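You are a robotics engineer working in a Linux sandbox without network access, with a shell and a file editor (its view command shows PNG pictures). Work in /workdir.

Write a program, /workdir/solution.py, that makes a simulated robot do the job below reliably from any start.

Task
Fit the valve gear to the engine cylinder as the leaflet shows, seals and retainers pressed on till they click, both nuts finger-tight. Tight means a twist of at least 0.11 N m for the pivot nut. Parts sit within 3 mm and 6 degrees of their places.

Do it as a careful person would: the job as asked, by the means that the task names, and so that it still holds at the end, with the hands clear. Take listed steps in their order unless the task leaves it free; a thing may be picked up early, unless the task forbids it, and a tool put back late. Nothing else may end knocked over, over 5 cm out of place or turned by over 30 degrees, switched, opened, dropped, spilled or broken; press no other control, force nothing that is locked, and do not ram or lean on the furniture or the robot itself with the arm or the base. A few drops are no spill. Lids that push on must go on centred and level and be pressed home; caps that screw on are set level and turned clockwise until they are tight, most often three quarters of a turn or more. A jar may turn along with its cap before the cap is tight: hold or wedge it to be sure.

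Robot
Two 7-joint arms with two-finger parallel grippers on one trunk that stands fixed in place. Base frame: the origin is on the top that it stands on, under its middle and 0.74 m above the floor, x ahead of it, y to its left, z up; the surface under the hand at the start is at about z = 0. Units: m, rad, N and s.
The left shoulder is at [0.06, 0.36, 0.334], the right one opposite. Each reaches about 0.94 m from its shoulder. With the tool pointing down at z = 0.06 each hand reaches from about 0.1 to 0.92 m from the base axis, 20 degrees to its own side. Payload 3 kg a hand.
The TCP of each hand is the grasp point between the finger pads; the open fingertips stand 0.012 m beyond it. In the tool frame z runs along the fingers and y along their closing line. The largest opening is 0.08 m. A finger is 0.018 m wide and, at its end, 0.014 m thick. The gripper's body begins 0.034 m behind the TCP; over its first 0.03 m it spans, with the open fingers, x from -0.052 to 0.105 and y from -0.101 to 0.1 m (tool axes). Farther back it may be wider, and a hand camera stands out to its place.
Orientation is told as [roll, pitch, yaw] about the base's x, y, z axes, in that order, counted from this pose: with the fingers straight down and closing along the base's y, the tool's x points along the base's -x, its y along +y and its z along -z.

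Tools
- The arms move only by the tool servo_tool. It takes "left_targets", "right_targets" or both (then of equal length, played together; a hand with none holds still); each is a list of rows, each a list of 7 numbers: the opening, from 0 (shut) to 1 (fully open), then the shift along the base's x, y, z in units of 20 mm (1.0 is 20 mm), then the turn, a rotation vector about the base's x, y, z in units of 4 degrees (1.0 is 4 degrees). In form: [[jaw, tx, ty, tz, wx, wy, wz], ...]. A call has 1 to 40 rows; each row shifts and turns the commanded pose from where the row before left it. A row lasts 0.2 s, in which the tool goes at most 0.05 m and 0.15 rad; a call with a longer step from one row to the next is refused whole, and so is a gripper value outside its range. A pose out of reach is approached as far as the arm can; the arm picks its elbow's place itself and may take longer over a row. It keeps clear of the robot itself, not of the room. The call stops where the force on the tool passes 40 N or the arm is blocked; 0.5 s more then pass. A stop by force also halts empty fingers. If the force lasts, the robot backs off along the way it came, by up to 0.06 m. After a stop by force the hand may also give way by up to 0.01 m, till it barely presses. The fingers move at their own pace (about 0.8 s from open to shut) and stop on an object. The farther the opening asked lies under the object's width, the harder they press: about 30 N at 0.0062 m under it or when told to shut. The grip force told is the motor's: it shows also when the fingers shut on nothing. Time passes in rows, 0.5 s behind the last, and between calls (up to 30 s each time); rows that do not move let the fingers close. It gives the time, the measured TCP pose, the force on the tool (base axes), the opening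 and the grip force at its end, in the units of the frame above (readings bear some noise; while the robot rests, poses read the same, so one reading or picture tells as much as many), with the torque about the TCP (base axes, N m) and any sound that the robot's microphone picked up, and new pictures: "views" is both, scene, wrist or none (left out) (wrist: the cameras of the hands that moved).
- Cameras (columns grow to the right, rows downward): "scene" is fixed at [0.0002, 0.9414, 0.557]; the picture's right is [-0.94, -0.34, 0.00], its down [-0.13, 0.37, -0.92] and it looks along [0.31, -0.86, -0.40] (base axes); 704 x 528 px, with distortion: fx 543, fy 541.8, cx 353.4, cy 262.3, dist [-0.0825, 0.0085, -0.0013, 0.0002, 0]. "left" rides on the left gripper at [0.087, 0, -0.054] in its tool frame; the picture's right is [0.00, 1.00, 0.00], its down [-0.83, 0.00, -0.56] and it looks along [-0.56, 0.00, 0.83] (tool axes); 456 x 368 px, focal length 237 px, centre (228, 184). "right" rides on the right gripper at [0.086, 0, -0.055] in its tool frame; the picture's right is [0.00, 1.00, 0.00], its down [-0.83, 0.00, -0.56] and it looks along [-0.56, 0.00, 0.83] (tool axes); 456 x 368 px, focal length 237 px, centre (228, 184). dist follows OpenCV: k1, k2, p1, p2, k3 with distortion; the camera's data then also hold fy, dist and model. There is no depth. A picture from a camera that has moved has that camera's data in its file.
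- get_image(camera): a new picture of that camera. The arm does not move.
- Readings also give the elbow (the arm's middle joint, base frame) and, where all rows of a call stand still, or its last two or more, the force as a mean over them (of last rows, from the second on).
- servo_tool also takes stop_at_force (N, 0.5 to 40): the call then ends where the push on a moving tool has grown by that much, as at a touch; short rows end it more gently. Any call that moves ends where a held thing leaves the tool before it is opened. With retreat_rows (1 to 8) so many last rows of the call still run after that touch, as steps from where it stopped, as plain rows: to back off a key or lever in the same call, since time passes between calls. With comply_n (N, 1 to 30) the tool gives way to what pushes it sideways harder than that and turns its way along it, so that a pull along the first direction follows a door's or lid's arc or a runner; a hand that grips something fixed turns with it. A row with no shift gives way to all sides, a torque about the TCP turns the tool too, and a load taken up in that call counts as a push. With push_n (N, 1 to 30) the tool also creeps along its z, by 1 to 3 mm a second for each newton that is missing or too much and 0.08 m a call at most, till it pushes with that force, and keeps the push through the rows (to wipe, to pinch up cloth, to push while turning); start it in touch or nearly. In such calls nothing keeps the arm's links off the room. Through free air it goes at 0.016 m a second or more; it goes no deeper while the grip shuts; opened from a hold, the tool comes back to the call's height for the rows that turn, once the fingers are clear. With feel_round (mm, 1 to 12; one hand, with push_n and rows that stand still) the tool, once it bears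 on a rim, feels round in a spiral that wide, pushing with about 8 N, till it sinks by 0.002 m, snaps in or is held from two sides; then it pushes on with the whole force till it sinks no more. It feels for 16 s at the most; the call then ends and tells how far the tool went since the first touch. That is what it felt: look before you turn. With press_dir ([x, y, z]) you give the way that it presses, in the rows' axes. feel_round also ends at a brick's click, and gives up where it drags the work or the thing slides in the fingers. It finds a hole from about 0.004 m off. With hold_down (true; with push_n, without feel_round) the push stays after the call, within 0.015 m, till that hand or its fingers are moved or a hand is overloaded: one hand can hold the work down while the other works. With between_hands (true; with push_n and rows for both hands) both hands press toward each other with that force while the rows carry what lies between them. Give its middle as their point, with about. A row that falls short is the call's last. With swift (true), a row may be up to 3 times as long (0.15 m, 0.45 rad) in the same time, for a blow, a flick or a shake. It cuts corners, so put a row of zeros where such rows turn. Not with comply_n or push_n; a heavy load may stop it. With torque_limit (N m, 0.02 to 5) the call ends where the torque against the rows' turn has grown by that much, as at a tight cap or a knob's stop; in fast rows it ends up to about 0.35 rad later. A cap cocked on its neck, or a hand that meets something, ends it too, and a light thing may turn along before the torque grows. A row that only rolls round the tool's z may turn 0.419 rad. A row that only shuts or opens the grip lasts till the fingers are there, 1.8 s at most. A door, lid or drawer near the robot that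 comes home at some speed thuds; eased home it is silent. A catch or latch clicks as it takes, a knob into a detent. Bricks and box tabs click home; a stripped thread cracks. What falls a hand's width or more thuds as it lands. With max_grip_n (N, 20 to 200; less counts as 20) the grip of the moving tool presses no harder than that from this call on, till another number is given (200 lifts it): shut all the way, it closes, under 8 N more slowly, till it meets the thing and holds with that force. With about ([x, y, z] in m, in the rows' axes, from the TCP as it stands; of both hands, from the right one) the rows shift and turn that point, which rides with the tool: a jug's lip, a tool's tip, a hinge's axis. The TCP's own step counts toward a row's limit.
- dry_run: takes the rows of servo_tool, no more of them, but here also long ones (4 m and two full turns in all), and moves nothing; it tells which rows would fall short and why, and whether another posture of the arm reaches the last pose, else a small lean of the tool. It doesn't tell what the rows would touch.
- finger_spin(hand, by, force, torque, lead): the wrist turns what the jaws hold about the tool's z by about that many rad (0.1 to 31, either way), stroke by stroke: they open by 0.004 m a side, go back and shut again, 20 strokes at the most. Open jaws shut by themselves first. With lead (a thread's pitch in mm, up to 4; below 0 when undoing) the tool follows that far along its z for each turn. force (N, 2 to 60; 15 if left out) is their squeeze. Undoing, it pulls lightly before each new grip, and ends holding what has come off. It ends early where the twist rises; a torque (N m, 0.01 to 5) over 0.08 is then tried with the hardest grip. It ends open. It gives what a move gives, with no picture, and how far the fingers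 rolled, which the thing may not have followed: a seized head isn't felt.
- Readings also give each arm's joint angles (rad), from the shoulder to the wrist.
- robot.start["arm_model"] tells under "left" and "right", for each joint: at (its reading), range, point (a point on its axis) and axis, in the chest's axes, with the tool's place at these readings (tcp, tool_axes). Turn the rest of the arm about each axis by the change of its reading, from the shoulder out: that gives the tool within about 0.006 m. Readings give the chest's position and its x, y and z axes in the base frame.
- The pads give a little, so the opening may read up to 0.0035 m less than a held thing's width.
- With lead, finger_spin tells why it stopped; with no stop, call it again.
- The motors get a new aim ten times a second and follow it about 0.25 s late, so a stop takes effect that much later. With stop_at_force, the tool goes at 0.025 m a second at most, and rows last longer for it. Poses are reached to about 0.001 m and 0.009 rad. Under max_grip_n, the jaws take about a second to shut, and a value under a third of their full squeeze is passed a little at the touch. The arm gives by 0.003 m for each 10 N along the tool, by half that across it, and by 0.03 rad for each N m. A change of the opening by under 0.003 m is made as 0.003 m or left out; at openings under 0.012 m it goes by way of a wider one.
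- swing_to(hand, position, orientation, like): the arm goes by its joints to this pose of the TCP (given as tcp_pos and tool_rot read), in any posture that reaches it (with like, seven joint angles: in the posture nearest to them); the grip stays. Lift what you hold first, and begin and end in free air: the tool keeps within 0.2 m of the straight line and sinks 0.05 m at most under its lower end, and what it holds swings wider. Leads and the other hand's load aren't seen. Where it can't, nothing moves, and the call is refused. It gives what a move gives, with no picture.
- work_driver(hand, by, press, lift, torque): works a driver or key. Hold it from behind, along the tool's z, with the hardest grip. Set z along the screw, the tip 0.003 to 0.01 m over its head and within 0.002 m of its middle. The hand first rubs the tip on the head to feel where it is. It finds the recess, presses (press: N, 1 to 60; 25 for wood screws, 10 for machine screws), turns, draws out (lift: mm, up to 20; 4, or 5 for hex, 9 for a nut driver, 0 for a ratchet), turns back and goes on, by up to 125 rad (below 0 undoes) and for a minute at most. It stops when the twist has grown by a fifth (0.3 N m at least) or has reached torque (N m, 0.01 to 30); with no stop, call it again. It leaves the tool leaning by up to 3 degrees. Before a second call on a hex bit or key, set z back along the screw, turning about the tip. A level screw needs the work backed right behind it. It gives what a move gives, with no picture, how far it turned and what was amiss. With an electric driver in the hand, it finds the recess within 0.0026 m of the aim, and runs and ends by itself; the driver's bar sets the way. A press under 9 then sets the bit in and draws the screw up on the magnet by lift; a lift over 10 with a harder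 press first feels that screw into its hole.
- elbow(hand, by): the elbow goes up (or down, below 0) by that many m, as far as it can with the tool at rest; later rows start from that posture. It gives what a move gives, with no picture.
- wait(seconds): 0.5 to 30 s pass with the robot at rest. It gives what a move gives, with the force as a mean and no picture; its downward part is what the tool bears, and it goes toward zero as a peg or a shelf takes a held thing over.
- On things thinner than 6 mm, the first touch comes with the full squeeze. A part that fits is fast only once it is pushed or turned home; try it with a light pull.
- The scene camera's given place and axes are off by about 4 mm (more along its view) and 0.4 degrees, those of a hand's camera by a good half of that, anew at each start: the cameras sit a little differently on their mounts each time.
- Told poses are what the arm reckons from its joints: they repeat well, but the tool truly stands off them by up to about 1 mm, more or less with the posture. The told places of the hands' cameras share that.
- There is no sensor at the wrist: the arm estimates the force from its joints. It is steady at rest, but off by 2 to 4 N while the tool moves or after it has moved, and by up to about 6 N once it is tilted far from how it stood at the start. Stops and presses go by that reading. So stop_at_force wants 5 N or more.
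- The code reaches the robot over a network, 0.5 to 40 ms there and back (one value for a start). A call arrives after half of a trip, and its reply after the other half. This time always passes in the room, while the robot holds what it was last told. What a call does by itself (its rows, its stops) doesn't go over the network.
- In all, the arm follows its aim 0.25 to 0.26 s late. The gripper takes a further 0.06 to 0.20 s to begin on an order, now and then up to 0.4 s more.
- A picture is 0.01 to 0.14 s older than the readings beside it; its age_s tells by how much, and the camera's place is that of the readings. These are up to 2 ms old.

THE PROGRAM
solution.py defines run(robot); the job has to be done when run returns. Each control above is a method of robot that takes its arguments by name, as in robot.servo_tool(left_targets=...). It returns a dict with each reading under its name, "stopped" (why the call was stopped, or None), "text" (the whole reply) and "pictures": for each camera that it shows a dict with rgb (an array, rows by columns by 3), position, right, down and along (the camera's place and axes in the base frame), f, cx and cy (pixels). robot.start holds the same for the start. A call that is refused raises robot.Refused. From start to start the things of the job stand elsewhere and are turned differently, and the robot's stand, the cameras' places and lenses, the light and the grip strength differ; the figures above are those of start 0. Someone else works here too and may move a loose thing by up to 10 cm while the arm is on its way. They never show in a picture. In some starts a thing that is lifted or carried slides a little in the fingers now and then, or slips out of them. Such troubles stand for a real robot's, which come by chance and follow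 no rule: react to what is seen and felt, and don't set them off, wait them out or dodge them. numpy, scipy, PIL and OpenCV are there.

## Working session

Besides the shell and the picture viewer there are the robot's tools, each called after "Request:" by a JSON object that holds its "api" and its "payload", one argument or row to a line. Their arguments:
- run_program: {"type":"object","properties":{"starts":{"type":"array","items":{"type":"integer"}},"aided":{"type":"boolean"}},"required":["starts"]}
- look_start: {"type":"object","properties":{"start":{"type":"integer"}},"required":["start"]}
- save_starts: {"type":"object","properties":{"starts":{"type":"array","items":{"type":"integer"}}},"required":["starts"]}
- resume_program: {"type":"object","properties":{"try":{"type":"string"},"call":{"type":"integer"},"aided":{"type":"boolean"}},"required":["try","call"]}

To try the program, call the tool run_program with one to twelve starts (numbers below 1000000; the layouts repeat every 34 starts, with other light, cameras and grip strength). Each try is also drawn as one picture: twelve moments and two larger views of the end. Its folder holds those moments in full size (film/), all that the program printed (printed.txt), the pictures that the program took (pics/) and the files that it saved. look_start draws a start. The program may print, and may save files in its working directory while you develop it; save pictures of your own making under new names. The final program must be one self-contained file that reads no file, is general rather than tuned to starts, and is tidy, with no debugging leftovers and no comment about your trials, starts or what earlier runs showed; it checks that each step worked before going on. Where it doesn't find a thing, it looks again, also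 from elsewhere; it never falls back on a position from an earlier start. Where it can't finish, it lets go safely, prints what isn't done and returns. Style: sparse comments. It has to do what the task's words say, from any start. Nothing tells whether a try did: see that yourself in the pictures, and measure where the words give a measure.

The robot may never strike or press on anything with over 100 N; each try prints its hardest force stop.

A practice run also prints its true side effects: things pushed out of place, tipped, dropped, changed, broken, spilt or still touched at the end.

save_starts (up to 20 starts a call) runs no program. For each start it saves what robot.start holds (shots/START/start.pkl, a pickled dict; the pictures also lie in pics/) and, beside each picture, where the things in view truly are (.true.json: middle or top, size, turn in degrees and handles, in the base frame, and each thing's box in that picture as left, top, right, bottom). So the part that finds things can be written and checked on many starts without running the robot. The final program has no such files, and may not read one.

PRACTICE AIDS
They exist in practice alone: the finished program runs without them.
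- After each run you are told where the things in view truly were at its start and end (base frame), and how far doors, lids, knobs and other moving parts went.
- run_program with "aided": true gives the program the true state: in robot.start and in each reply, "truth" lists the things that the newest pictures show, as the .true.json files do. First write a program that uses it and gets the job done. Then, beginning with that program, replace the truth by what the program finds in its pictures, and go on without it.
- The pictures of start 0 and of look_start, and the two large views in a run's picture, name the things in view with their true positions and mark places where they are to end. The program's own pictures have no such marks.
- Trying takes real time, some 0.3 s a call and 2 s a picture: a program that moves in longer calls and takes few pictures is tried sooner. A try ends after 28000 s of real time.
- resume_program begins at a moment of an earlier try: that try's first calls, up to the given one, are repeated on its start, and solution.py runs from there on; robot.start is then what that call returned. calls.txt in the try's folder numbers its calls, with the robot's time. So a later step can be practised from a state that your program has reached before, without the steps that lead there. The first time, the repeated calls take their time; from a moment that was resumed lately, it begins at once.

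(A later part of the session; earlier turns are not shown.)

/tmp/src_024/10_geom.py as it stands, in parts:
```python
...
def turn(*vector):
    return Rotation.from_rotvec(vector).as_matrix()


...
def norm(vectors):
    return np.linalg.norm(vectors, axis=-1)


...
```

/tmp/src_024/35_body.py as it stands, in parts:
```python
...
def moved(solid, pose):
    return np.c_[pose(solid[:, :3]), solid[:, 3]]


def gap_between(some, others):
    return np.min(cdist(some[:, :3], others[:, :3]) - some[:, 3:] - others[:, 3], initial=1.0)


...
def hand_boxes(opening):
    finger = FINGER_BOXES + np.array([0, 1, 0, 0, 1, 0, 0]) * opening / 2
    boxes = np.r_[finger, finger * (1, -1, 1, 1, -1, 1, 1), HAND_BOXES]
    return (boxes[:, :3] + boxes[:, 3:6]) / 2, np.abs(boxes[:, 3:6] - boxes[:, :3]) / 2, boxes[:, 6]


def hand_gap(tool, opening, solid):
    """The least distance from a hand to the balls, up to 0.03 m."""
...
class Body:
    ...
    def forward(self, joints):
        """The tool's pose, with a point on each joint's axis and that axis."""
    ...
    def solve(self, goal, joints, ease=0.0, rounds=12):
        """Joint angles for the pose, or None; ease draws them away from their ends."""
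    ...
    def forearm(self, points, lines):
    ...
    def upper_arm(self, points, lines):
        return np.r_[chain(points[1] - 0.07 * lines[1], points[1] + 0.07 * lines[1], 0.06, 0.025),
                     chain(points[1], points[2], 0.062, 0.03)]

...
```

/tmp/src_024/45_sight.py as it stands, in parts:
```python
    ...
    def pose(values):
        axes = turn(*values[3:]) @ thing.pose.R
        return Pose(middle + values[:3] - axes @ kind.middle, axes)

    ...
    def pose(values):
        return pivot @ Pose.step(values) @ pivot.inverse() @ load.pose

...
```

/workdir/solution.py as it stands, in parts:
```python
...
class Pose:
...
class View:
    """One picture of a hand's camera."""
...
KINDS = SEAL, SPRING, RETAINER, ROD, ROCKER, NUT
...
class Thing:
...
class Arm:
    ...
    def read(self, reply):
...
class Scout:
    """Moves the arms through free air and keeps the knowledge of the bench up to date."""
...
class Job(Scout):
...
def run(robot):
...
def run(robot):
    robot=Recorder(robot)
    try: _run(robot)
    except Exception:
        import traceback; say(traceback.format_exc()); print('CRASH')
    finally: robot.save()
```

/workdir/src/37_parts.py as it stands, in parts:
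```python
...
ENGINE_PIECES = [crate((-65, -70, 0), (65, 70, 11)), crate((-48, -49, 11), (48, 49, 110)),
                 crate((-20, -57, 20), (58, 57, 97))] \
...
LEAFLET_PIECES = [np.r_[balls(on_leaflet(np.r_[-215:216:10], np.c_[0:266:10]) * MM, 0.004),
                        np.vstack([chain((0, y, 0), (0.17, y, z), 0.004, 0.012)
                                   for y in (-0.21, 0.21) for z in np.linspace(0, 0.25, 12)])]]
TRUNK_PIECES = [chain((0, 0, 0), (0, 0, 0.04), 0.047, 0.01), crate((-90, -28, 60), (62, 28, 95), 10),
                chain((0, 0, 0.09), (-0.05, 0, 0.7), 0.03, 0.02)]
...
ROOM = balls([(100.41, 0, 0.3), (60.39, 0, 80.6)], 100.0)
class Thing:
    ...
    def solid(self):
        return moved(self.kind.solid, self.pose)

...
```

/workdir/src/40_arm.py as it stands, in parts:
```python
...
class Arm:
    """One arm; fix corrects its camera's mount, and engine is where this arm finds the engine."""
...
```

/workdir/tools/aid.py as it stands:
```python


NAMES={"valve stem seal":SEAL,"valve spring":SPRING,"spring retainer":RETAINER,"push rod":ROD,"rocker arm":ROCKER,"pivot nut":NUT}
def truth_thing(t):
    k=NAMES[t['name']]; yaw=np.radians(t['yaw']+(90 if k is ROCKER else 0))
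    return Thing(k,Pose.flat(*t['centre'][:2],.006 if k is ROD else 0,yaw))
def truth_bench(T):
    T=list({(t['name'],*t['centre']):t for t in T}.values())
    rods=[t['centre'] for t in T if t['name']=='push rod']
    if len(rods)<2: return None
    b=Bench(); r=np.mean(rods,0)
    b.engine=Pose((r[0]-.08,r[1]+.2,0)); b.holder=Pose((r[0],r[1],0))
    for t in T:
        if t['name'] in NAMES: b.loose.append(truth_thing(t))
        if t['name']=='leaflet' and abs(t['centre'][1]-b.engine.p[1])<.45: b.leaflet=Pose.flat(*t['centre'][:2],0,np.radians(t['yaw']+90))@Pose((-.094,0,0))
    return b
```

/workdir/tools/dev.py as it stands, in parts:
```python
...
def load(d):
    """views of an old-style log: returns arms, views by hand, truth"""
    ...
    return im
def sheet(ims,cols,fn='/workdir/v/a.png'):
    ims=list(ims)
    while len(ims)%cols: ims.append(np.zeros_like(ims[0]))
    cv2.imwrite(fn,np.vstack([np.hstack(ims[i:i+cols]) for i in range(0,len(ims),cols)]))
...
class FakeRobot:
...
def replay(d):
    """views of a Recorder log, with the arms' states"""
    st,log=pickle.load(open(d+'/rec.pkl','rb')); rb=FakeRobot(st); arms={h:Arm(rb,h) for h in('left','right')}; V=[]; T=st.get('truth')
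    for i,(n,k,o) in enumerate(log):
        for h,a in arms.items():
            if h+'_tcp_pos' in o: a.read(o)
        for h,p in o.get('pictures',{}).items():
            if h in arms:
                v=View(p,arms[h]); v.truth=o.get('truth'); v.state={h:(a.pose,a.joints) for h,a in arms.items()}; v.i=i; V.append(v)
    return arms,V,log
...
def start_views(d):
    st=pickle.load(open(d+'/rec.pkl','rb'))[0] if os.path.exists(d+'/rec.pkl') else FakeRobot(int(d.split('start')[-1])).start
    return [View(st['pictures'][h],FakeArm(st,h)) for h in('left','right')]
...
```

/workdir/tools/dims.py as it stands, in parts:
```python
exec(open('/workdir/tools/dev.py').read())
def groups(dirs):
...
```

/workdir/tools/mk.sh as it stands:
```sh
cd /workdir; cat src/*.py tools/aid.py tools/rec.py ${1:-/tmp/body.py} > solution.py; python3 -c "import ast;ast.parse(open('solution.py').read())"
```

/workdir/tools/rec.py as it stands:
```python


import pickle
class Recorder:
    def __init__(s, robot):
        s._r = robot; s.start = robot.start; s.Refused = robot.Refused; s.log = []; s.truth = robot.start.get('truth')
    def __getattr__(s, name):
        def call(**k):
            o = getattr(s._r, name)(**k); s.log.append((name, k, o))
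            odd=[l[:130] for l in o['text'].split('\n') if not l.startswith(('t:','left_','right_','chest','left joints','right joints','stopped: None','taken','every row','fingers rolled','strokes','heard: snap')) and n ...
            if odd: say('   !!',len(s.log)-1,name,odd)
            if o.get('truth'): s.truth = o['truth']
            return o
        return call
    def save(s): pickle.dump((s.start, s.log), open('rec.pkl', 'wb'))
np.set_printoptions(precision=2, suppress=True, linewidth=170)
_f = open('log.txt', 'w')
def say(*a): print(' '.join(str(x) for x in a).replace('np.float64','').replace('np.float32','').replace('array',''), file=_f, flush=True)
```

```bash
cd /workdir && python3 - <<'E'
s=open('tools/rec.py').read()
s=s.replace("s.log = []; s.truth","s.n = -1; s.f = open('rec.pkl', 'wb'); pickle.dump(s.start, s.f); s.truth")
s=s.replace("            o = getattr(s._r, name)(**k); s.log.append((name, k, o))\n","            o = getattr(s._r, name)(**k); s.n += 1; pickle.dump((name, k, o), s.f); s.f.flush()\n")
s=s.replace("len(s.log)-1","s.n").replace("    def save(s): pickle.dump((s.start, s.log), open('rec.pkl', 'wb'))","    def save(s):\n        import resource; say('MEM', resource.getrusage(0).ru_maxrss // 1000, 'CPU', int(resource.getrusage(0).ru_utime))")
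open('tools/rec.py','w').write(s)
s=open('tools/dev.py').read()
s=s.replace("st,log=pickle.load(open(d+'/rec.pkl','rb')); rb","st,log=read_rec(d); rb").replace("st=pickle.load(open(d+'/rec.pkl','rb'))[0] if","st=read_rec(d)[0] if")
s+='''
def read_rec(d):
    f=open(d+'/rec.pkl','rb'); a=pickle.load(f)
    if isinstance(a,tuple): return a
    log=[]
    while True:
        try: log.append(pickle.load(f))
        except Exception: return a,log
def say(*a): print(*a)
Scout.off=lambda s,t:''
def state(run,start,call):
    """the job (in the present code's classes) as it stood just before that call of a run"""
    import subprocess
    d=f'/workdir/runs/{run:03d}_start{start}'; fn=f'/tmp/state_{run}_{start}_{call}.pkl'
    if not os.path.exists(fn): subprocess.run(['python3','/workdir/tools/state.py',d,str(call),fn],check=True)
    S=pickle.load(open(fn,'rb')); st,log=read_rec(d); job=Job(FakeRobot(st)); K={k.name:k for k in KINDS}; P=lambda p:p and Pose(*p)
    b=job.bench; b.engine,b.holder,b.leaflet=map(P,S['fix']); b.clutter=S['clutter']; b.fitted=[(K[k],s) for k,s in S['fitted']]
    b.loose=[Thing(K[k],P(p)) for k,p in S['loose']]
    for a,(fix,eng,ld,jaw) in zip(job.arms,S['arms']):
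        a.read(st if not call else [o for n,k,o in log[:call] if a.name+'_tcp_pos' in o][-1]); a.aim=a.pose; a.fix=P(fix); a.engine=P(eng); a.jaw=jaw; a.load=ld and Thing(K[ld[0]],P(ld[1]))
    job.busy=job.arms[S['busy']]; job.log=log
    return job
def view_at(job,i):
    n,k,o=job.log[i]; a=[a for a in job.arms if a.name in o['pictures']][0]; a.opening=[o[a.name+'_grip_width'] for n,k,o in job.log[:i+1] if a.name+'_grip_width' in o][-1]
    return View(o['pictures'][a.name],a)
'''
open('tools/dev.py','w').write(s)
open('tools/state.py','w').write('''import sys,pickle,os,resource
d,stop,fn=sys.argv[1],int(sys.argv[2]),sys.argv[3]; os.chdir('/tmp')
f=open(d+'/rec.pkl','rb'); a=pickle.load(f)
if isinstance(a,tuple): st,log=a
else:
    st,log=a,[]
    while True:
        try: log.append(pickle.load(f))
        except Exception: break
G={}; exec(compile(open(d+'/solution.py').read(),'sol','exec'),G); G['Scout'].off=lambda s,t:''
class Stop(BaseException): pass
class Robot:
    class Refused(Exception): pass
    start=st; i=0
    def __getattr__(s,name):
        def call(**k):
            if s.i>=min(stop,len(log)): raise Stop()
            n,kk,o=log[s.i]
            if n!=name or (name=='swing_to' and max(abs(x-y) for x,y in zip(k['like'],kk['like']))>1e-3):
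                if name=='swing_to': raise s.Refused('replay')
                print('DIVERGED',s.i,n,name); raise Stop()
            s.i+=1; return o
        return call
jobs=[]; init=G['Scout'].__init__
def new(s,r): jobs.append(s); init(s,r)
G['Scout'].__init__=new
try: G['_run'](Robot())
except Stop: pass
j=jobs[0]; b=j.bench; P=lambda p:p and (p.p,p.R)
pickle.dump(dict(fix=[P(b.engine),P(b.holder),P(b.leaflet)],clutter=b.clutter,fitted=[(k.name,s) for k,s in b.fitted],loose=[(t.kind.name,P(t.pose)) for t in b.loose],
  arms=[(P(a.fix),P(a.engine),a.load and (a.load.kind.name,P(a.load.pose)),a.jaw) for a in j.arms],busy=j.arms.index(j.busy)),open(fn,'wb'))
print('MEM',resource.getrusage(0).ru_maxrss//1000,'CPU',int(resource.getrusage(0).ru_utime))
''')
E
sed -n 60,95p runs/025_start68/log.txt | cut -c1-330; sed -n 20,42p runs/025_start82/log.txt | grep -v survey | cut -c1-150
```

```text
  load [(([0.08, 0.34, 0.01]), (-0.0), (0.55)), (([ 0.11,  0.37, -0.24]), (0.9), (0.57))] T[0, 0, 0]/1
   !! 198 servo_tool ['stopped in row 5 (right hand): the held thing left the tool; the commanded pose is now the measured one']
TROUBLE a part slipped out of the fingers [0.39 0.34 0.08] stopped in row 5 (right hand): the held thing left the tool;
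survey 6 [('roc', 0.91, 'T[3, 1, 0]/0'), ('roc', 0.84, 'T[0, 1, 0]/0'), ('nut', 0.72, 'T[2, 1, -1]/0'), ('nut', 0.71, 'T[2, -1, -1]/0'), ('ret', 0.82, 'T[-1, 0, 0]/0'), ('ret', 0.41, 'T[-2, 0, 0]/0'), ('pus', 1.01, 'T[1, 0, -1]/0'), ('pus', 0.35, 'T[0, -1, -1]/0')] 308
survey 14 [('roc', 0.88, 'T[1, 0, 0]/0'), ('roc', 0.77, 'T[0, 0, 0]/0'), ('nut', 0.73, 'T[1, -1, -1]/0'), ('nut', 0.7, 'T[215, 154, -1]/0'), ('ret', 0.83, 'T[-1, 0, 0]/0'), ('ret', 0.34, 'T[-230, -198, 0]/0'), ('pus', 0.48, 'T[-4, 1, 0]/0'), ('pus', 0.26, 'T[-6, -1, 0]/0')] 1442
  on post retainer -21 0.61 [-0.09  0.09 -0.97] 0.0 T[88, -107, 133]/0
  on post retainer 21 0.64 [ 0.31 -0.54 -0.46] 0.0 T[88, -66, 133]/0
  lies 0 [(0, 1.61), (180, 1.17), (90, 0.93)] T[0, 0, -1]/0
retainer -21 right True [ 45.47 263.32   4.56] 0 lean 0.00
  see [0.38 0.96 0.13] [0.59] 0.83 T[1, 1, 0]/0
  see [-0.15 -0.14  0.22] [0.61 0.58] 0.85 T[0, 1, 0]/0
  see [-0.31 -0.02  0.09] [0.58 0.59 0.73] 0.76 T[0, 1, 0]/0
  grip 0.0237 0.025 [ 0.13 -0.31 -0.17]
  load [(([0.72, 0.35, 0.07]), (0.0), (0.49)), (([0.28, 0.35, 0.26]), (1.0), (0.53))] T[-1, 1, 0]/1
  engine [-0.13  0.04  0.36] [0.51 0.48]
  load [(([-0.09,  0.08, -0.01]), (0.0), (0.52)), (([-0.46,  0.08,  0.24]), (0.6), (0.5))] T[0, 0, 0]/1
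  in -14.9 stopped in row 2 (right hand): 
  down 1.6 stopped in row 2 (right hand):
  home -4.1  snap
  lies 2 [(0, 0.59), (180, 0.58), (90, 0.42)] T[-223, -205, 0]/0
  lies 3 [(0, 0.62), (-180, 0.59), (90, 0.44)] T[-222, -202, 0]/0
TROUBLE no retainer lies where one seemed to [ 0.07 -0.07  0.22] 
  visit no free way for the arm
survey 6 [('roc', 0.85, 'T[0, 1, 0]/0'), ('roc', 0.85, 'T[3, 0, 0]/0'), ('nut', 0.73, 'T[1, -1, -1]/0'), ('nut', 0.71, 'T[2, -1, -1]/0'), ('ret', 0.33, 'T[-218, -178, 0]/0'), ('pus', 0.28, 'T[30, 108, -68]/0'), ('pus', 0.17, 'T[159, -296, -68]/0')] 968
  visit it found no way there; nothing moved
survey 14 [('roc', 0.83, 'T[1, 0, 0]/0'), ('roc', 0.78, 'T[2, 1, 0]/0'), ('nut', 0.78, 'T[1, -1, -1]/0'), ('nut', 0.71, 'T[2, 1, -1]/0'), ('ret', 0.2, 'T[-63, -500, -134]/0'), ('pus', 0.37, 'T[204, -297, -68]/0'), ('pus', 0.34, 'T[236, -297, -68]/0')] 1436
  on post retainer 21 0.62 [ 0.09 -0.75 -2.95] -0.0 T[1, 41, -3]/0
  lies 0 [(90, 0.75), (180, 0.73), (0, 0.7)] T[-63, -496, -126]/0
  lies 2 [(90, 0.74), (180, 0.69), (0, 0.67)] T[-67, -502, -126]/0
  lies 3 [(180, 0.74), (0, 0.71), (90, 0.67)] T[-62, -501, -135]/0
retainer 21 right False [ -36.48 -521.52    4.46] 180 lean 0.90
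  see [ 1.09  0.3  -0.02] [0.25] 0.55 T[-61, -501, -135]/0
  see [ 0.09  0.02 -0.  ] [0.27 0.23] 0.59 T[-61, -501, -135]/0
TROUBLE the fingers met something [ 0.31 -0.44  0.05] stopped in row 3 (right hand): the force on the tool changed
survey 6 [('roc', 0.91, 'T[3, 1, 0]/0'), ('roc', 0.81, 'T[0, 1, 0]/0'), ('nut', 0.87, 'T[1, -1, -1]/0'), ('nut', 0.54, 'T[2, 1, -1]/0'), ('ret', 0.33, 'T[2, 0, 0]/0'), ('pus', 0.7, 'T[1, 0, -1]/0'), ('pus', 0.39, 'T[1, 1, -1]/0')] 190
  lies 3 [(0, 1.07), (90, 0.63), (-180, 0.55)] T[1, -1, -1]/0
seal 21 right False [-151.25  246.72    5.87] 0 lean -0.50
  see [-0.13  0.07  0.03] [0.86] 0.69 T[0, -1, -1]/0
  see [0.03 0.01 0.02] [0.86 0.  ] 0.0 T[1, -1, -1]/0
TROUBLE the seal is no longer there [0.19 0.33 0.05] 
  lies 0 [(0, 1.01), (90, 0.7), (180, 0.43)] T[0, -1, 0]/0
  lies 2 [(0, 1.2), (90, 0.62), (180, 0.41)] T[0, -1, -1]/0
seal 21 right False [-152.13  246.87    6.04] 0 lean -0.50
  see [ 0.87  0.07 -0.01] [0.82] 0.69 T[1, -1, -1]/0
  see [0.05 0.01 0.03] [0.79 0.  ] 0.0 T[1, -1, -1]/0
TROUBLE the seal is no longer there [0.19 0.33 0.05] 
  visit it found no way there; nothing moved
  lies 0 [(0, 0.96), (90, 0.68), (-180, 0.38)] T[-1, -1, 0]/0
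  visit it found no way there; nothing moved
  lies 2 [(0, 1.45), (90, 0.64), (-180, 0.53)] T[1, -1, -1]/0
seal 21 right False [-151.11  246.94    6.01] 0 lean -0.50
TROUBLE no free way for the arm [0.22 0.34 0.23] 
  lies 0 [(0, 0.94), (90, 0.67), (-180, 0.36)] T[-1, -1, 0]/0
  lies 2 [(0, 1.43), (90, 0.66), (-180, 0.51)] T[1, -1, -1]/0
```

```bash
cd /workdir && cat > /tmp/m.py <<'E'
import sys,cv2,numpy as np,glob
d=sys.argv[1]; F=sorted(glob.glob(d+'/pics/*.png'),key=lambda f:f)
E
ls runs/025_start68/pics | head -4; grep -n get_image runs/025_start68/calls.txt | awk -F'[: ]' '{printf "%s ",$2}'; echo; ls runs/025_start68/pics | grep png | tr '\n' ' ' | cut -c1-700
```

```text
000_left.json
000_left.png
000_right.json
000_right.png
5 8 10 12 14 16 18 20 22 24 26 28 30 33 39 41 43 45 47 49 53 55 57 59 64 66 72 75 78 80 85 87 103 106 109 111 116 118 131 134 137 139 144 146 161 164 167 169 174 176 190 193 196 198 204 209 211 213 215 217 220 225 229 231 233 235 237 239 241 243 245 254 257 260 262 267 269 282 287 295 298 300 302 304 306 308 311 314 317 322 324 328 330 332 334 336 338 344 351 359 366 369 375 377 379 381 383 385 388 391 393 395 397 399 401 405 
000_left.png 000_right.png 000_scene.png 006_left.png 010_left.png 012_left.png 015_left.png 017_left.png 019_left.png 022_left.png 024_left.png 026_left.png 029_left.png 031_left.png 033_left.png 036_left.png 040_left.png 048_right.png 051_right.png 053_right.png 055_right.png 058_right.png 060_right.png 065_left.png 068_left.png 070_left.png 072_left.png 080_left.png 082_left.png 089_left.png 092_left.png 096_left.png 098_left.png 104_left.png 106_left.png 125_right.png 128_right.png 132_right.png 134_right.png 140_right.png 142_right.png 157_right.png 160_right.png 163_right.png 165_right.png 171_right.png 173_right.png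 190_right.png 193_right.png 196_right.png 198_right.png 204_right.png
```

```bash
cd /workdir && cat > tools/pics.py <<'E'
"""python3 tools/pics.py run start cols call call ... : montage of the program's pictures by call number (as in calls.txt)"""
import sys,cv2,glob,numpy as np
d='/workdir/runs/%03d_start%s'%(int(sys.argv[1]),sys.argv[2]); cols=int(sys.argv[3])
C=[int(l.split()[0]) for l in open(d+'/calls.txt') if 'get_image' in l]
F=sorted([f for f in glob.glob(d+'/pics/*.png') if '/000_' not in f],key=lambda f:int(f.split('/')[-1].split('_')[0]))
want=[c for a in sys.argv[4:] for c in C if int(a.split('-')[0])<=c<=int(a.split('-')[-1])]
ims=[cv2.putText(cv2.imread(F[C.index(c)]),str(c)+F[C.index(c)].split('_')[-1][0],(5,20),0,.7,(0,255,0),2) for c in want]
while len(ims)%cols: ims.append(ims[0]*0)
cv2.imwrite('/workdir/v/a.png',np.vstack([np.hstack(ims[i:i+cols]) for i in range(0,len(ims),cols)]))
E
python3 tools/pics.py 25 68 3 298-308
```

```text
(no output)
```

View /workdir/v/a.png

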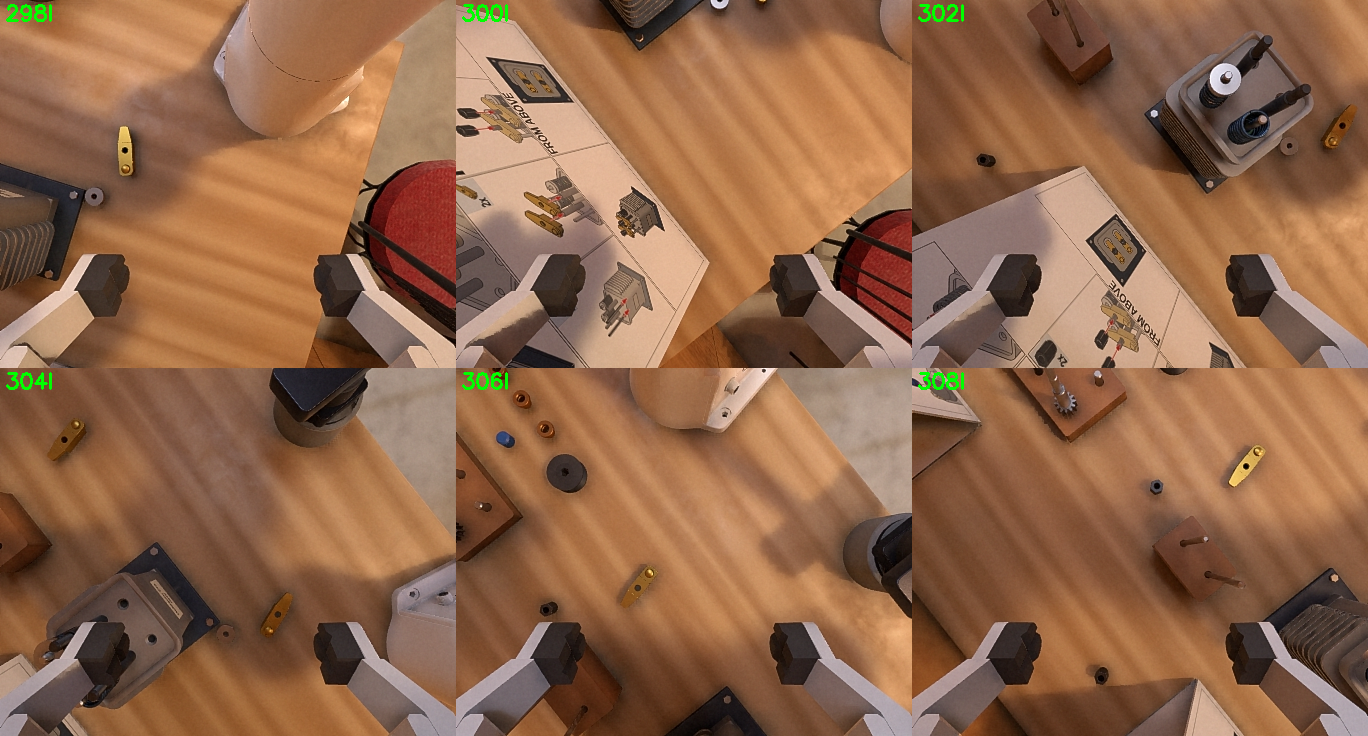

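```bash
cd /workdir && grep -n 'TROUBLE\|visit\|!!' runs/025_start78/log.txt | cut -c1-150 | sed -n 1,12p; tail -4 runs/025_start78/calls.txt;  grep -n 'TROUBLE\|visit\|!!' runs/025_start82/log.txt | cut -c1-150 | sed -n 1,9p; cat > /tmp/r.py <<'E'
exec(open('/workdir/tools/dev.py').read())
for run,st,c in((25,78,10000),(25,82,10000)):
    j=state(run,st,c)
    for a in j.arms: print(a.name,a is j.busy,a.pose.p,a.joints,a.load)
    print([(t.kind.name[:3],t.middle) for t in j.bench.loose])
E
OMP_NUM_THREADS=1 python3 /tmp/r.py
```

```text
33:TROUBLE the spring is no longer there [ 0.18 -0.01  0.07] 
121:   !! 396 servo_tool ['stopped in row 5 (left hand): the held thing left the tool; the commanded pose is now the measured one']
122:TROUBLE a part slipped out of the fingers [ 0.42 -0.14  0.2 ] stopped in row 5 (left hand): the held thing left the tool; 
123:  visit it found no way there; nothing moved
153:TROUBLE no free way for the arm [ 0.19 -0.06  0.23] 
156:TROUBLE no free way for the arm [ 0.19 -0.06  0.23] 
159:TROUBLE no free way for the arm [ 0.19 -0.06  0.23] 
162:TROUBLE no free way for the arm [ 0.19 -0.06  0.23] 
165:TROUBLE no free way for the arm [ 0.19 -0.06  0.23] 
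168:TROUBLE no free way for the arm [ 0.19 -0.06  0.23] 
171:TROUBLE no free way for the arm [ 0.19 -0.06  0.23] 
174:TROUBLE no free way for the arm [ 0.19 -0.06  0.23] 
516 690.2 s dry_run
517 692.6 s servo_tool
518 692.6 s get_image
519 695.5 s servo_tool
24:TROUBLE the seal is no longer there [0.19 0.33 0.05] 
32:TROUBLE the seal is no longer there [0.19 0.33 0.05] 
33:  visit it found no way there; nothing moved
37:  visit it found no way there; nothing moved
40:TROUBLE no free way for the arm [0.22 0.34 0.23] 
46:TROUBLE the seal is no longer there [0.19 0.33 0.05] 
52:TROUBLE the seal is no longer there [0.19 0.33 0.05] 
60:TROUBLE the seal is no longer there [0.19 0.33 0.05] 
68:TROUBLE the seal is no longer there [0.19 0.33 0.05] 
Stopped: the rocker arm would not go on
Not done: 1 x rocker arm
Not done: 2 x nut
MEM 915 CPU 56
Stopped: the seal would not go on
Not done: 1 x seal
Not done: 2 x spring
Not done: 2 x retainer
Not done: 2 x push rod
Not done: 2 x rocker arm
Not done: 2 x nut
MEM 960 CPU 128
left True [ 0.19 -0.06  0.23] [-1.07  0.37  2.24  2.74 -0.55  0.39 -2.93] None
right False [ 0.39 -0.82  0.35] [ 0.8  -0.45 -1.6   1.95 -0.45  1.2  -0.81] None
[('roc', array([ 0.19, -0.08,  0.01])), ('nut', array([ 0.29, -0.14,  0.01])), ('nut', array([ 0.62, -0.55,  0.01]))]
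left False [0.39 0.82 0.35] [ 0.8  -0.45 -1.6   1.95 -0.45  1.2  -0.81] None
right True [ 0.39 -0.82  0.35] [ 0.81 -0.45 -1.6   1.95 -0.45  1.2  -0.81] None
[('sea', array([0.19, 0.33, 0.01])), ('roc', array([ 0.19, -0.2 ,  0.01])), ('roc', array([0.21, 0.08, 0.01])), ('spr', array([0.48, 0.14, 0.02])), ('spr', array([0.12, 0.12, 0.02])), ('nut', array([ 0.5 , -0.13,  0.01])), ('nut', array([ 0.62, -0.55,  0.01])), ('ret', array([0.47, 0.24, 0.  ])), ('ret', array([ 0.32, -0.04,  0.  ])), ('pus', array([ 0.42, -0.14,  0.07])), ('pus', array([ 0.42, -0.1 ,  0.07]))]
```

```bash
cd /workdir && cat > /tmp/r.py <<'E'
exec(open('/workdir/tools/dev.py').read())
import re
def gaps(a,q):
    tool,p,l=a.body.forward(q); F=a.body.forearm(p,l); U=a.body.upper_arm(p,l)
    def hg(s): 
        local=(s[:,:3]-tool.p)@tool.R; m,h,r=hand_boxes(.04); b=np.maximum(np.abs(local[:,None]-m)-h,0); g=norm(b)-r-s[:,3:]; return int(g.min()*1000),int(g.min(0).argmin())
    return 'hand:',[hg(s) for s in TRUNK_PIECES+[a.body.stand,U]],'fore:',[int(gap_between(F,s)*1000) for s in TRUNK_PIECES+[a.body.stand]]
for d in sorted(glob.glob('/workdir/runs/02[45]_*')):
    if not os.path.exists(d+'/rec.pkl'): continue
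    st,log=read_rec(d); arms={h:Arm(FakeRobot(st),h) for h in('left','right')}; seen=set()
    for i,(n,k,o) in enumerate(log):
        if n=='dry_run':
            h=list(k)[0][:-8]; a=arms[h]; p=a.pose; q=a.joints; bad='short' in o['text']; G=[]
            for r in k[h+'_targets']:
                p=Pose(p.p+np.array(r[1:4])*.02,turn(*np.array(r[4:])*np.radians(4))@p.R); q=a.body.solve(p,q,rounds=30) if q is not None else None
                if q is not None: G.append((p,q))
            if not G: continue
            g=gaps(a,G[-1][1])
            if bad:
                first=int(re.search(r'row (\d+)',o['text'])[1]); 
                if first in seen: continue
                seen.add(first); print(d[-2:],i,h,'BAD',o['text'][25:200]); print('   ',G[first-1][0].p,round(G[first-1][0].yaw,2),G[first-1][1],*gaps(a,G[first-1][1]))
            elif min([x[0] for x in g[1]]+g[3])<35: print(d[-2:],i,h,'ok',G[-1][0].p,*g)
        for h,a in arms.items():
            if h+'_tcp_pos' in o: a.read(o)
E
OMP_NUM_THREADS=1 python3 /tmp/r.py | cut -c1-230
```

```text
35 107 right ok [0.26 0.18 0.01] hand: [(174, 8), (152, 8), (191, 8), (372, 8), (391, 15)] fore: [178, 141, 30, 248]
35 405 right ok [0.17 0.06 0.01] hand: [(74, 11), (52, 11), (89, 11), (260, 9), (309, 15)] fore: [102, 73, 17, 206]
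71 419 right ok [0.09 0.05 0.01] hand: [(28, 4), (12, 12), (15, 12), (202, 8), (304, 15)] fore: [115, 88, 13, 231]
71 483 left ok [ 0.27 -0.27  0.02] hand: [(243, 8), (222, 8), (259, 8), (460, 8), (407, 15)] fore: [255, 217, 30, 240]
73 46 right ok [0.27 0.4  0.01] hand: [(326, 12), (314, 12), (341, 12), (580, 12), (398, 15)] fore: [184, 161, 23, 202]
73 121 right ok [0.13 0.16 0.08] hand: [(119, 8), (106, 12), (116, 8), (349, 12), (402, 12)] fore: [199, 180, 20, 256]
73 126 right ok [0.13 0.14 0.01] hand: [(82, 8), (82, 11), (98, 8), (353, 11), (364, 15)] fore: [98, 73, 9, 253]
73 458 left ok [ 0.32 -0.27  0.01] hand: [(267, 8), (248, 8), (284, 8), (478, 8), (409, 15)] fore: [277, 240, 19, 235]
74 267 right ok [0.2  0.09 0.01] hand: [(73, 12), (50, 12), (84, 12), (262, 8), (337, 15)] fore: [105, 75, 25, 244]
74 471 left ok [0.12 0.02 0.02] hand: [(27, 11), (4, 11), (39, 11), (135, 8), (234, 15)] fore: [146, 111, 85, 133]
74 498 left BAD t: row 1, 2, 3, 4, 5, 6 (row 1: the arm would meet the robot's body; short by 0.047 m and 0.0 rad; another posture of the arm reaches the last pose)
    [ 0.07 -0.11  0.16] -0.82 [ 1.26  0.08  0.28  2.48  0.01  0.62 -2.43] hand: [(108, 4), (72, 4), (52, 11), (307, 8), (338, 8)] fore: [233, 216, 11, 263]
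74 500 left ok [ 0.07 -0.1   0.02] hand: [(24, 11), (20, 11), (38, 11), (306, 11), (331, 15)] fore: [103, 75, 21, 243]
76 199 left BAD t: row 6 (row 6: the arm would meet the robot's body; short by 0.013 m and 0.0 rad; another posture of the arm reaches the last pose)Traceback (most recent call last):
  File "/tmp/r.py", line 22, in <module>
    seen.add(first); print(d[-2:],i,h,'BAD',o['text'][25:200]); print('   ',G[first-1][0].p,round(G[first-1][0].yaw,2),G[first-1][1],*gaps(a,G[first-1][1]))
                                                                            ~^^^^^^^^^
IndexError: list index out of range
```

```bash
cd /workdir && python3 - <<'E'
s=open('/tmp/r.py').read()
s=s.replace("'/workdir/runs/02[45]_*'","'/workdir/runs/025_start7[6-9]'").replace("first in seen: continue\n                seen.add(first); print(d[-2:],i,h,'BAD',o['text'][25:200]); print('   ',G[first-1][0].p,round(G[first-1][0].yaw,2),G[first-1][1],*gaps(a,G[first-1][1]))",
"len(seen)>2: continue\n                seen.add(i); print(d[-2:],i,h,'BAD',o['text'][25:200],a.joints,log[i-1][1].get('like'),a.pose.R[:,2],a.pose.R[:,0]); [print('   ',x.p,y,*gaps(a,y)) for x,y in G[-3:]]")
open('/tmp/r.py','w').write(s)
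E
OMP_NUM_THREADS=1 python3 /tmp/r.py | cut -c1-430; python3 - <<'E'
import pickle,numpy as np
np.set_printoptions(precision=3,suppress=True)
m=pickle.load(open('/workdir/shots/0/start.pkl','rb'))['arm_model']['left']
print(np.array(m['range']).T)
E
```

```text
76 199 left BAD t: row 6 (row 6: the arm would meet the robot's body; short by 0.013 m and 0.0 rad; another posture of the arm reaches the last pose) [ 2.36 -1.38 -1.07  2.91 -1.04  1.5   1.89] [2.48765083605637, -1.6327581131976086, -1.1393383649677618, 2.8879941871620978, -1.16636485654015, 1.7370780952451272, 1.993112487542254] [ 0.  0. -1.] [-0.97  0.26 -0.  ]
    [0.13 0.09 0.09] [ 2.46 -1.2  -1.65  2.95 -1.58  1.2   1.99] hand: [(72, 8), (35, 8), (54, 8), (90, 8), (95, 16)] fore: [251, 214, 166, 116]
    [0.13 0.09 0.07] [ 2.52 -1.19 -1.77  2.93 -1.68  1.16  2.03] hand: [(55, 8), (19, 8), (52, 8), (85, 8), (109, 16)] fore: [234, 195, 166, 116]
    [0.13 0.09 0.05] [ 2.56 -1.19 -1.85  2.91 -1.75  1.14  2.05] hand: [(44, 8), (18, 8), (51, 8), (83, 8), (113, 15)] fore: [220, 182, 165, 118]
76 201 left BAD t: row 3, 4, 5, 6 (row 3: the arm would meet the robot's body; short by 0.029 m and 0.0 rad; another posture of the arm reaches the last pose) [ 2.25 -1.24 -1.    2.93 -0.96  1.35 -2.64] [2.292733372132945, -1.2865766628835822, -1.0324616995723848, 2.9215621151128466, -0.9898461282371336, 1.4036562170253484, -2.6102811400906987] [ 0.  0. -1.] [-0. -1.  0.]
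    [0.13 0.09 0.07] [ 2.58 -0.9  -1.75  2.93 -1.58  0.88 -2.41] hand: [(50, 8), (41, 8), (45, 8), (126, 11), (110, 15)] fore: [234, 196, 167, 117]
    [0.13 0.09 0.05] [ 2.66 -0.91 -1.86  2.9  -1.67  0.86 -2.37] hand: [(39, 8), (39, 10), (44, 8), (124, 11), (109, 15)] fore: [221, 182, 167, 121]
    [0.13 0.09 0.03] [ 2.72 -0.93 -1.94  2.87 -1.73  0.86 -2.33] hand: [(32, 8), (35, 10), (44, 8), (123, 11), (111, 15)] fore: [211, 172, 166, 124]
76 203 left BAD t: row 3, 4, 5, 6 (row 3: the arm would meet the robot's body; short by 0.029 m and 0.0 rad; another posture of the arm reaches the last pose) [ 2.32 -1.34 -1.06  2.92 -1.02  1.45 -2.85] [2.291806616701742, -1.284660954749838, -1.0316202568883424, 2.92161815258236, -0.9886370079449421, 1.4020768652210938, -2.8729236263305626] [-0.  0. -1.] [-0.26 -0.97  0.  ]
    [0.13 0.09 0.07] [ 2.53 -1.11 -1.76  2.93 -1.65  1.08 -2.69] hand: [(70, 8), (34, 12), (55, 12), (126, 11), (111, 15)] fore: [234, 196, 167, 116]
    [0.13 0.09 0.05] [ 2.58 -1.12 -1.86  2.9  -1.73  1.06 -2.65] hand: [(58, 12), (23, 12), (54, 12), (124, 11), (111, 15)] fore: [221, 182, 166, 118]
    [0.13 0.09 0.03] [ 2.62 -1.12 -1.92  2.88 -1.79  1.05 -2.63] hand: [(50, 12), (19, 12), (52, 12), (123, 11), (112, 15)] fore: [211, 173, 166, 120]
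77 355 left ok [ 0.2  -0.06  0.01] hand: [(56, 12), (27, 12), (67, 12), (242, 8), (320, 15)] fore: [141, 105, 80, 226]
78 44 right ok [0.29 0.22 0.01] hand: [(215, 8), (194, 8), (232, 8), (414, 8), (400, 15)] fore: [213, 177, 31, 244]
78 111 right ok [ 0.18 -0.01  0.03] hand: [(46, 8), (22, 8), (58, 8), (158, 12), (261, 15)] fore: [129, 99, 39, 162]
78 158 left ok [0.1  0.02 0.02] hand: [(31, 4), (10, 12), (18, 12), (157, 8), (269, 16)] fore: [137, 105, 45, 154]
78 221 right ok [0.36 0.23 0.03] hand: [(279, 8), (256, 8), (295, 8), (457, 8), (410, 15)] fore: [283, 245, 30, 239]
78 515 left ok [ 0.18 -0.06  0.08] hand: [(70, 8), (29, 8), (57, 8), (257, 15), (245, 15)] fore: [186, 146, 119, 176]
79 103 right ok [0.2  0.23 0.01] hand: [(175, 8), (155, 8), (192, 8), (404, 8), (397, 15)] fore: [165, 136, 30, 245]
79 621 left ok [ 0.17 -0.1   0.02] hand: [(50, 12), (27, 12), (57, 12), (272, 8), (340, 15)] fore: [135, 100, 69, 246]
[[-2.862 -1.728 -2.862  0.105 -2.862 -0.576 -3.648]
 [ 2.862  1.728  2.862  3.037  2.862  3.124  2.077]]
```

```bash
cd /workdir && sed -i "s/                if name=='swing_to': raise s.Refused('replay')/                if name=='swing_to': REF.append((s.i,k)); raise s.Refused('replay')/; s/^class Stop(BaseException): pass/class Stop(BaseException): pass\nREF=[]/; s/busy=j.arms.index(j.busy))/busy=j.arms.index(j.busy),refused=REF)/" tools/state.py && rm /tmp/state_*; grep -c 'found no way' runs/025_*/log.txt | tr '\n' ' ' | sed 's/runs.025_start//g;s/.log.txt//g'; export OMP_NUM_THREADS=1; for s in 73 74 78 82 79; do echo $s; done | xargs -P2 -I{} python3 tools/state.py /workdir/runs/025_start{} 10000 /tmp/state_25_{}_10000.pkl | grep 'MEM\|DIV'; cat > /tmp/r.py <<'E'
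exec(open('/workdir/tools/dev.py').read())
def gaps(a,q):
    tool,p,l=a.body.forward(q); F=a.body.forearm(p,l); U=a.body.upper_arm(p,l); T=np.vstack(TRUNK_PIECES)
    return [int(1000*x) for x in(hand_gap(tool,.08,T),hand_gap(tool,.08,a.body.stand),hand_gap(tool,.08,U),gap_between(F,T),gap_between(F,a.body.stand),gap_between(U,T))]
for s in(73,74,78,82,79):
    S=pickle.load(open(f'/tmp/state_25_{s}_10000.pkl','rb')); st,log=read_rec(f'/workdir/runs/025_start{s}'); arms={h:Arm(FakeRobot(st),h) for h in('left','right')}; seen=set()
    for i,k in S['refused']:
        a=arms[k['hand']]; a.read([o for n,kk,o in log[:i] if a.name+'_tcp_pos' in o][-1]); q=np.array(k['like'])
        key=tuple(q.round(1))
        if key in seen: continue
        seen.add(key)
        Q=np.linspace(a.joints,q,21); P=np.array([a.body.forward(x)[0].p for x in Q]); L=np.linspace(P[0],P[-1],21)
        print(s,i,a.name,a.joints,q,P[0],P[-1],'bulge %.2f sink %.2f'%(norm(P-L).max(),min(P[0,2],P[-1,2])-P[:,2].min()),np.min([gaps(a,x) for x in Q],0),gaps(a,q))
E
python3 /tmp/r.py
```

```text
68:2 70:1 71:0 73:1 74:4 76:0 77:1 78:1 79:2 80:0 81:0 82:2 MEM 827 CPU 30
MEM 902 CPU 45
MEM 912 CPU 53
MEM 942 CPU 64
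MEM 963 CPU 128
73 45 right [ 0.84  0.67  0.61  1.27 -0.43  1.34 -2.44] [ 0.96  1.05  0.71  0.88 -0.62  1.38 -3.47] [0.3  0.32 0.31] [0.27 0.39 0.22] bulge 0.01 sink 0.00 [ 30  30  30  93 226 187] [30, 30, 30, 93, 226, 187]
74 497 left [ 0.52 -0.27  0.31  2.65  0.1   0.73 -0.59] [ 1.32 -0.09  0.23  2.47  0.03  0.76 -2.58] [0.34 0.06 0.23] [ 0.07 -0.11  0.23] bulge 0.03 sink 0.00 [ 30  30  30   8 241 212] [30, 30, 30, 8, 271, 252]
74 497 left [ 0.52 -0.27  0.31  2.65  0.1   0.73 -0.59] [ 0.92 -0.09  0.64  2.45  0.06  0.8  -3.41] [0.34 0.06 0.23] [ 0.07 -0.11  0.23] bulge 0.03 sink 0.00 [ 30  30  30   6 241 212] [30, 30, 30, 6, 271, 228]
74 497 left [ 0.52 -0.27  0.31  2.65  0.1   0.73 -0.59] [ 1.1  -0.09  0.45  2.46  0.05  0.78 -3.16] [0.34 0.06 0.23] [ 0.07 -0.11  0.23] bulge 0.03 sink 0.00 [ 30  30  30   7 241 212] [30, 30, 30, 7, 271, 239]
74 497 left [ 0.52 -0.27  0.31  2.65  0.1   0.73 -0.59] [ 1.27 -0.08  0.27  2.46  0.04  0.78 -2.76] [0.34 0.06 0.23] [ 0.07 -0.11  0.23] bulge 0.03 sink 0.00 [ 30  30  30  10 241 212] [30, 30, 30, 10, 271, 249]
78 399 left [ 0.91  0.21  0.04  1.8  -0.01  1.13  0.95] [-1.16 -1.09  0.84  2.94  0.72  1.83 -0.1 ] [ 0.42 -0.14  0.33] [0.23 0.36 0.23] bulge 0.13 sink 0.00 [ 30  30   7   5 139  12] [30, 30, 7, 9, 139, 12]
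82 200 left [-0.22 -0.65 -0.55  2.69  0.06  1.19 -0.67] [-1.16 -1.1   0.84  2.94  0.72  1.83 -0.1 ] [0.33 0.55 0.3 ] [0.23 0.36 0.24] bulge 0.06 sink 0.00 [ 30  30   7   6 139  12] [30, 30, 7, 7, 139, 12]
82 237 left [-0.28  0.18 -0.09  2.06  0.31  1.44  0.4 ] [ 1.08 -1.15 -1.07  2.9  -0.55  1.68  0.82] [0.51 0.47 0.24] [0.23 0.33 0.22] bulge 0.09 sink 0.00 [ 30  30  14 264 171 208] [30, 30, 14, 419, 171, 237]
79 60 right [ 1.09 -0.48 -0.68  2.59 -0.81  0.93 -0.22] [ 1.35  0.57  0.06  1.52 -0.12  1.13 -0.74] [ 0.47 -0.23  0.3 ] [0.19 0.32 0.23] bulge 0.14 sink 0.00 [ 30  30  30  52 228 146] [30, 30, 30, 52, 252, 146]
79 248 left [ 0.09 -0.03  0.5   2.44  0.02  0.53 -3.16] [-1.15 -1.09  0.84  2.94  0.72  1.83 -0.09] [0.49 0.07 0.24] [0.23 0.36 0.24] bulge 0.10 sink 0.00 [ 30  30   6   6 139  13] [30, 30, 7, 7, 139, 13]
```

```bash
cd /workdir && cat > /tmp/r.py <<'E'
exec(open('/workdir/tools/dev.py').read())
T=np.vstack(TRUNK_PIECES)
def gaps(a,q,O):
    tool,p,l=a.body.forward(q); F=a.body.forearm(p,l); U=a.body.upper_arm(p,l)
    return [int(1000*x) for x in(hand_gap(tool,.08,T),hand_gap(tool,.08,U),gap_between(F,T),gap_between(U,T),hand_gap(tool,.08,O),gap_between(F,O),gap_between(U,O))]
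R=[]
for s in(73,74,78,82,79,71,76,77,80,81):
    st,log=read_rec(f'/workdir/runs/025_start{s}'); arms={h:Arm(FakeRobot(st),h) for h in('left','right')}
    ref=pickle.load(open(f'/tmp/state_25_{s}_10000.pkl','rb'))['refused'] if s in(73,79) else []
    for i,(n,k,o) in enumerate(log):
        for ii,kk in ref:
            if ii==i:
                a=arms[kk['hand']]; b=[x for x in arms.values() if x is not a][0]; print('REF',s,gaps(a,np.array(kk['like']),b.body.solid(b.joints)))
        for h,a in arms.items():
            if h+'_tcp_pos' in o: a.read(o)
        if n=='swing_to':
            a=arms[k['hand']]; b=[x for x in arms.values() if x is not a][0]
            R.append(gaps(a,a.joints,b.body.solid(b.joints))+[int(100*np.abs(a.joints-k['like']).max())])
R=np.array(R); print(len(R))
for c,nm in enumerate('hand-trunk hand-upper fore-trunk upper-trunk hand-other fore-other upper-other'.split()): print(nm,np.sort(R[:,c])[:12])
print('joint miss',np.sort(R[:,-1])[::-1][:30],np.percentile(R[:,-1],[50,75,90]))
E
OMP_NUM_THREADS=1 python3 /tmp/r.py
```

```text
REF 73 [30, 30, 93, 187, 3, 46, 394]
REF 79 [30, 30, 52, 146, 5, 27, 456]
REF 79 [30, 7, 7, 13, 30, 287, 321]
1166
hand-trunk [30 30 30 30 30 30 30 30 30 30 30 30]
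hand-upper [14 23 24 30 30 30 30 30 30 30 30 30]
fore-trunk [ 5  8 10 13 15 18 21 22 22 23 23 29]
upper-trunk [10 15 33 68 68 73 77 77 77 78 78 84]
hand-other [15 19 19 21 22 22 23 23 23 23 23 23]
fore-other [46 54 69 74 80 80 84 84 85 88 88 88]
upper-other [322 324 329 341 343 351 357 365 372 373 388 389]
joint miss [44 41 33 26 25 23 22 20 20 20 19 17 17 17 16 16 15 15 15 15 14 14 14 13 13 13 12 12 12 12] [2. 4. 7.]
```

```bash
cd /workdir && sed -n 54,59p runs/025_start79/log.txt | cut -c1-300; cat > /tmp/r.py <<'E'
exec(open('/workdir/tools/dev.py').read())
j=state(25,79,222); a=j.arms[0]; b=j.bench
print([l for l in j.log[222][2]['text'].split('\n') if 'leant' in l or 'stopped' in l])
print(b.leaflet.p,b.leaflet.yaw)
for i in range(212,224):
    n,k,o=j.log[i]
    if 'left_tcp_pos' not in o: continue
    a.read(o); tool,p,l=a.body.forward(a.joints); F=a.body.forearm(p,l); L=moved(LEAFLET_PIECES[0],b.leaflet)
    D=cdist(F[:,:3],L[:,:3])-F[:,3:]-L[:,3]; u,v=np.unravel_index(D.argmin(),D.shape)
    print(i,n,a.pose.p,a.joints,k.get('like') and np.array(k['like']),'leaflet',D.min().round(3),u,F[u],L[v],'eng',round(gap_between(F,np.vstack([moved(x,b.engine) for x in ENGINE_PIECES])),3),'room',round(gap_between(F,ROOM+(b.engine.p[0],0,0,0)),3))
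print(a.pose.R)
E
OMP_NUM_THREADS=1 python3 /tmp/r.py; ls runs/025_start79/film; sed -n 221,225p runs/025_start79/calls.txt
```

```text
  lies 0 [(0, 1.45), (90, 0.98)] T[-1, 0, -1]/0
spring 21 left False [149.23  -5.91  16.29] 0 lean 0.27
  see [ 1.87 -1.95  0.01] [0.83] 0.78 T[1, -2, -1]/0
  see [-0.38  0.33 -0.23] [0.71 0.74] 0.89 T[1, -2, -1]/0
   !! 222 servo_tool ['the left forearm leant on something, up to 42 N', 'hardest press of base, trunk or arm so far: 38 N', 'stopped in row 6 (left hand): the arm was blocked (forearm on something outside); the commanded pose is now the measured one']
TROUBLE the fingers met something [0.49 0.07 0.04] stopped in row 6 (left hand): the arm was blocked (forearm o
MEM 945 CPU 21
['the left forearm leant on something, up to 42 N', 'stopped in row 6 (left hand): the arm was blocked (forearm on something outside); the commanded pose is now the measured one']
[0.54 0.18 0.  ] -0.018196955576899224
212 swing_to [0.52 0.45 0.3 ] [ 0.59 -0.41 -0.75  2.54 -0.64  0.74 -1.22] [ 0.62 -0.42 -0.78  2.54 -0.65  0.75 -1.21] leaflet 0.323 0 [0.39 0.44 0.48 0.05] [0.69 0.39 0.26 0.  ] eng 0.41 room 0.22
213 swing_to [0.49 0.07 0.24] [ 0.68 -0.02 -0.07  2.42 -0.37  0.61 -1.97] [ 0.66 -0.02 -0.04  2.42 -0.37  0.61 -1.96] leaflet 0.252 4 [0.44 0.18 0.45 0.05] [0.69 0.17 0.26 0.  ] eng 0.21 room 0.21
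215 servo_tool [0.49 0.07 0.24] [ 0.69 -0.02 -0.06  2.41 -0.37  0.61 -1.97] None leaflet 0.252 4 [0.44 0.17 0.45 0.05] [0.69 0.17 0.26 0.  ] eng 0.21 room 0.21
216 servo_tool [0.49 0.07 0.16] [ 0.67  0.14 -0.07  2.44 -0.47  0.43 -1.86] None leaflet 0.204 4 [0.45 0.17 0.37 0.05] [0.68 0.17 0.24 0.  ] eng 0.142 room 0.215
217 servo_tool [0.49 0.07 0.11] [ 0.68  0.27 -0.1   2.43 -0.58  0.32 -1.76] None leaflet 0.17 4 [0.46 0.17 0.33 0.05] [0.66 0.17 0.21 0.  ] eng 0.1 room 0.222
219 servo_tool [0.49 0.07 0.08] [ 0.7   0.35 -0.13  2.4  -0.63  0.26 -1.69] None leaflet 0.149 4 [0.47 0.17 0.3  0.05] [0.65 0.16 0.2  0.  ] eng 0.077 room 0.227
220 servo_tool [0.49 0.07 0.06] [ 0.73  0.43 -0.16  2.38 -0.68  0.21 -1.64] None leaflet 0.132 4 [0.48 0.16 0.27 0.05] [0.64 0.16 0.18 0.  ] eng 0.059 room 0.221
222 servo_tool [0.49 0.07 0.04] [ 0.74  0.47 -0.19  2.36 -0.71  0.17 -1.61] None leaflet 0.123 4 [0.48 0.16 0.26 0.05] [0.64 0.16 0.17 0.  ] eng 0.051 room 0.218
223 servo_tool [0.49 0.07 0.24] [ 0.61 -0.02  0.01  2.41 -0.36  0.6  -1.97] None leaflet 0.25 4 [0.44 0.17 0.44 0.05] [0.69 0.17 0.26 0.  ] eng 0.209 room 0.21
[[ 0.93  0.26  0.26]
 [ 0.25 -0.97  0.06]
 [ 0.27  0.01 -0.96]]
00_0s.png
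01_43s.png
02_78s.png
03_124s.png
04_176s.png
05_254s.png
06_403s.png
07_560s.png
08_731s.png
09_855s.png
10_1072s.png
11_1265s.png
221 328.4 s servo_tool
222 328.4 s get_image
223 330.1 s servo_tool
224 332.8 s servo_tool
225 336.3 s swing_to
```

```bash
cd /workdir && cat > /tmp/r.py <<'E'
exec(open('/workdir/tools/dev.py').read())
j=state(25,79,222); a=j.arms[0]; b=j.bench
np.set_printoptions(precision=3)
a.read(j.log[222][2]); tool,p,l=a.body.forward(a.joints); print(tool.p,a.pose.p,j.log[222][2]['left_elbow'],j.log[222][2]['left_force']); print(np.c_[p,l])
n,k,o=j.log[222]; 
E
OMP_NUM_THREADS=1 python3 /tmp/r.py; cat > /tmp/probe2.py <<'E'
def run(robot):
    import cv2
    a=robot.get_image(camera='scene')['pictures']['scene']; cv2.imwrite('scene.png',a['rgb'][...,::-1])
E
cp /tmp/probe2.py solution.py
```

```text
[0.49  0.07  0.043] [0.49  0.07  0.043] [0.2289, 0.2249, 0.5792] [-0.5, 2.3, 0.7]
[[ 0.06   0.36   0.334  0.     0.    -1.   ]
 [ 0.06   0.36   0.334  0.678  0.735  0.   ]
 [ 0.165  0.263  0.615 -0.334  0.308 -0.891]
 [ 0.229  0.225  0.579  0.544  0.835  0.085]
 [ 0.411  0.141  0.241 -0.306  0.103  0.947]
 [ 0.411  0.141  0.241  0.921  0.284  0.267]
 [ 0.464  0.064  0.139 -0.259 -0.065  0.964]]
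```

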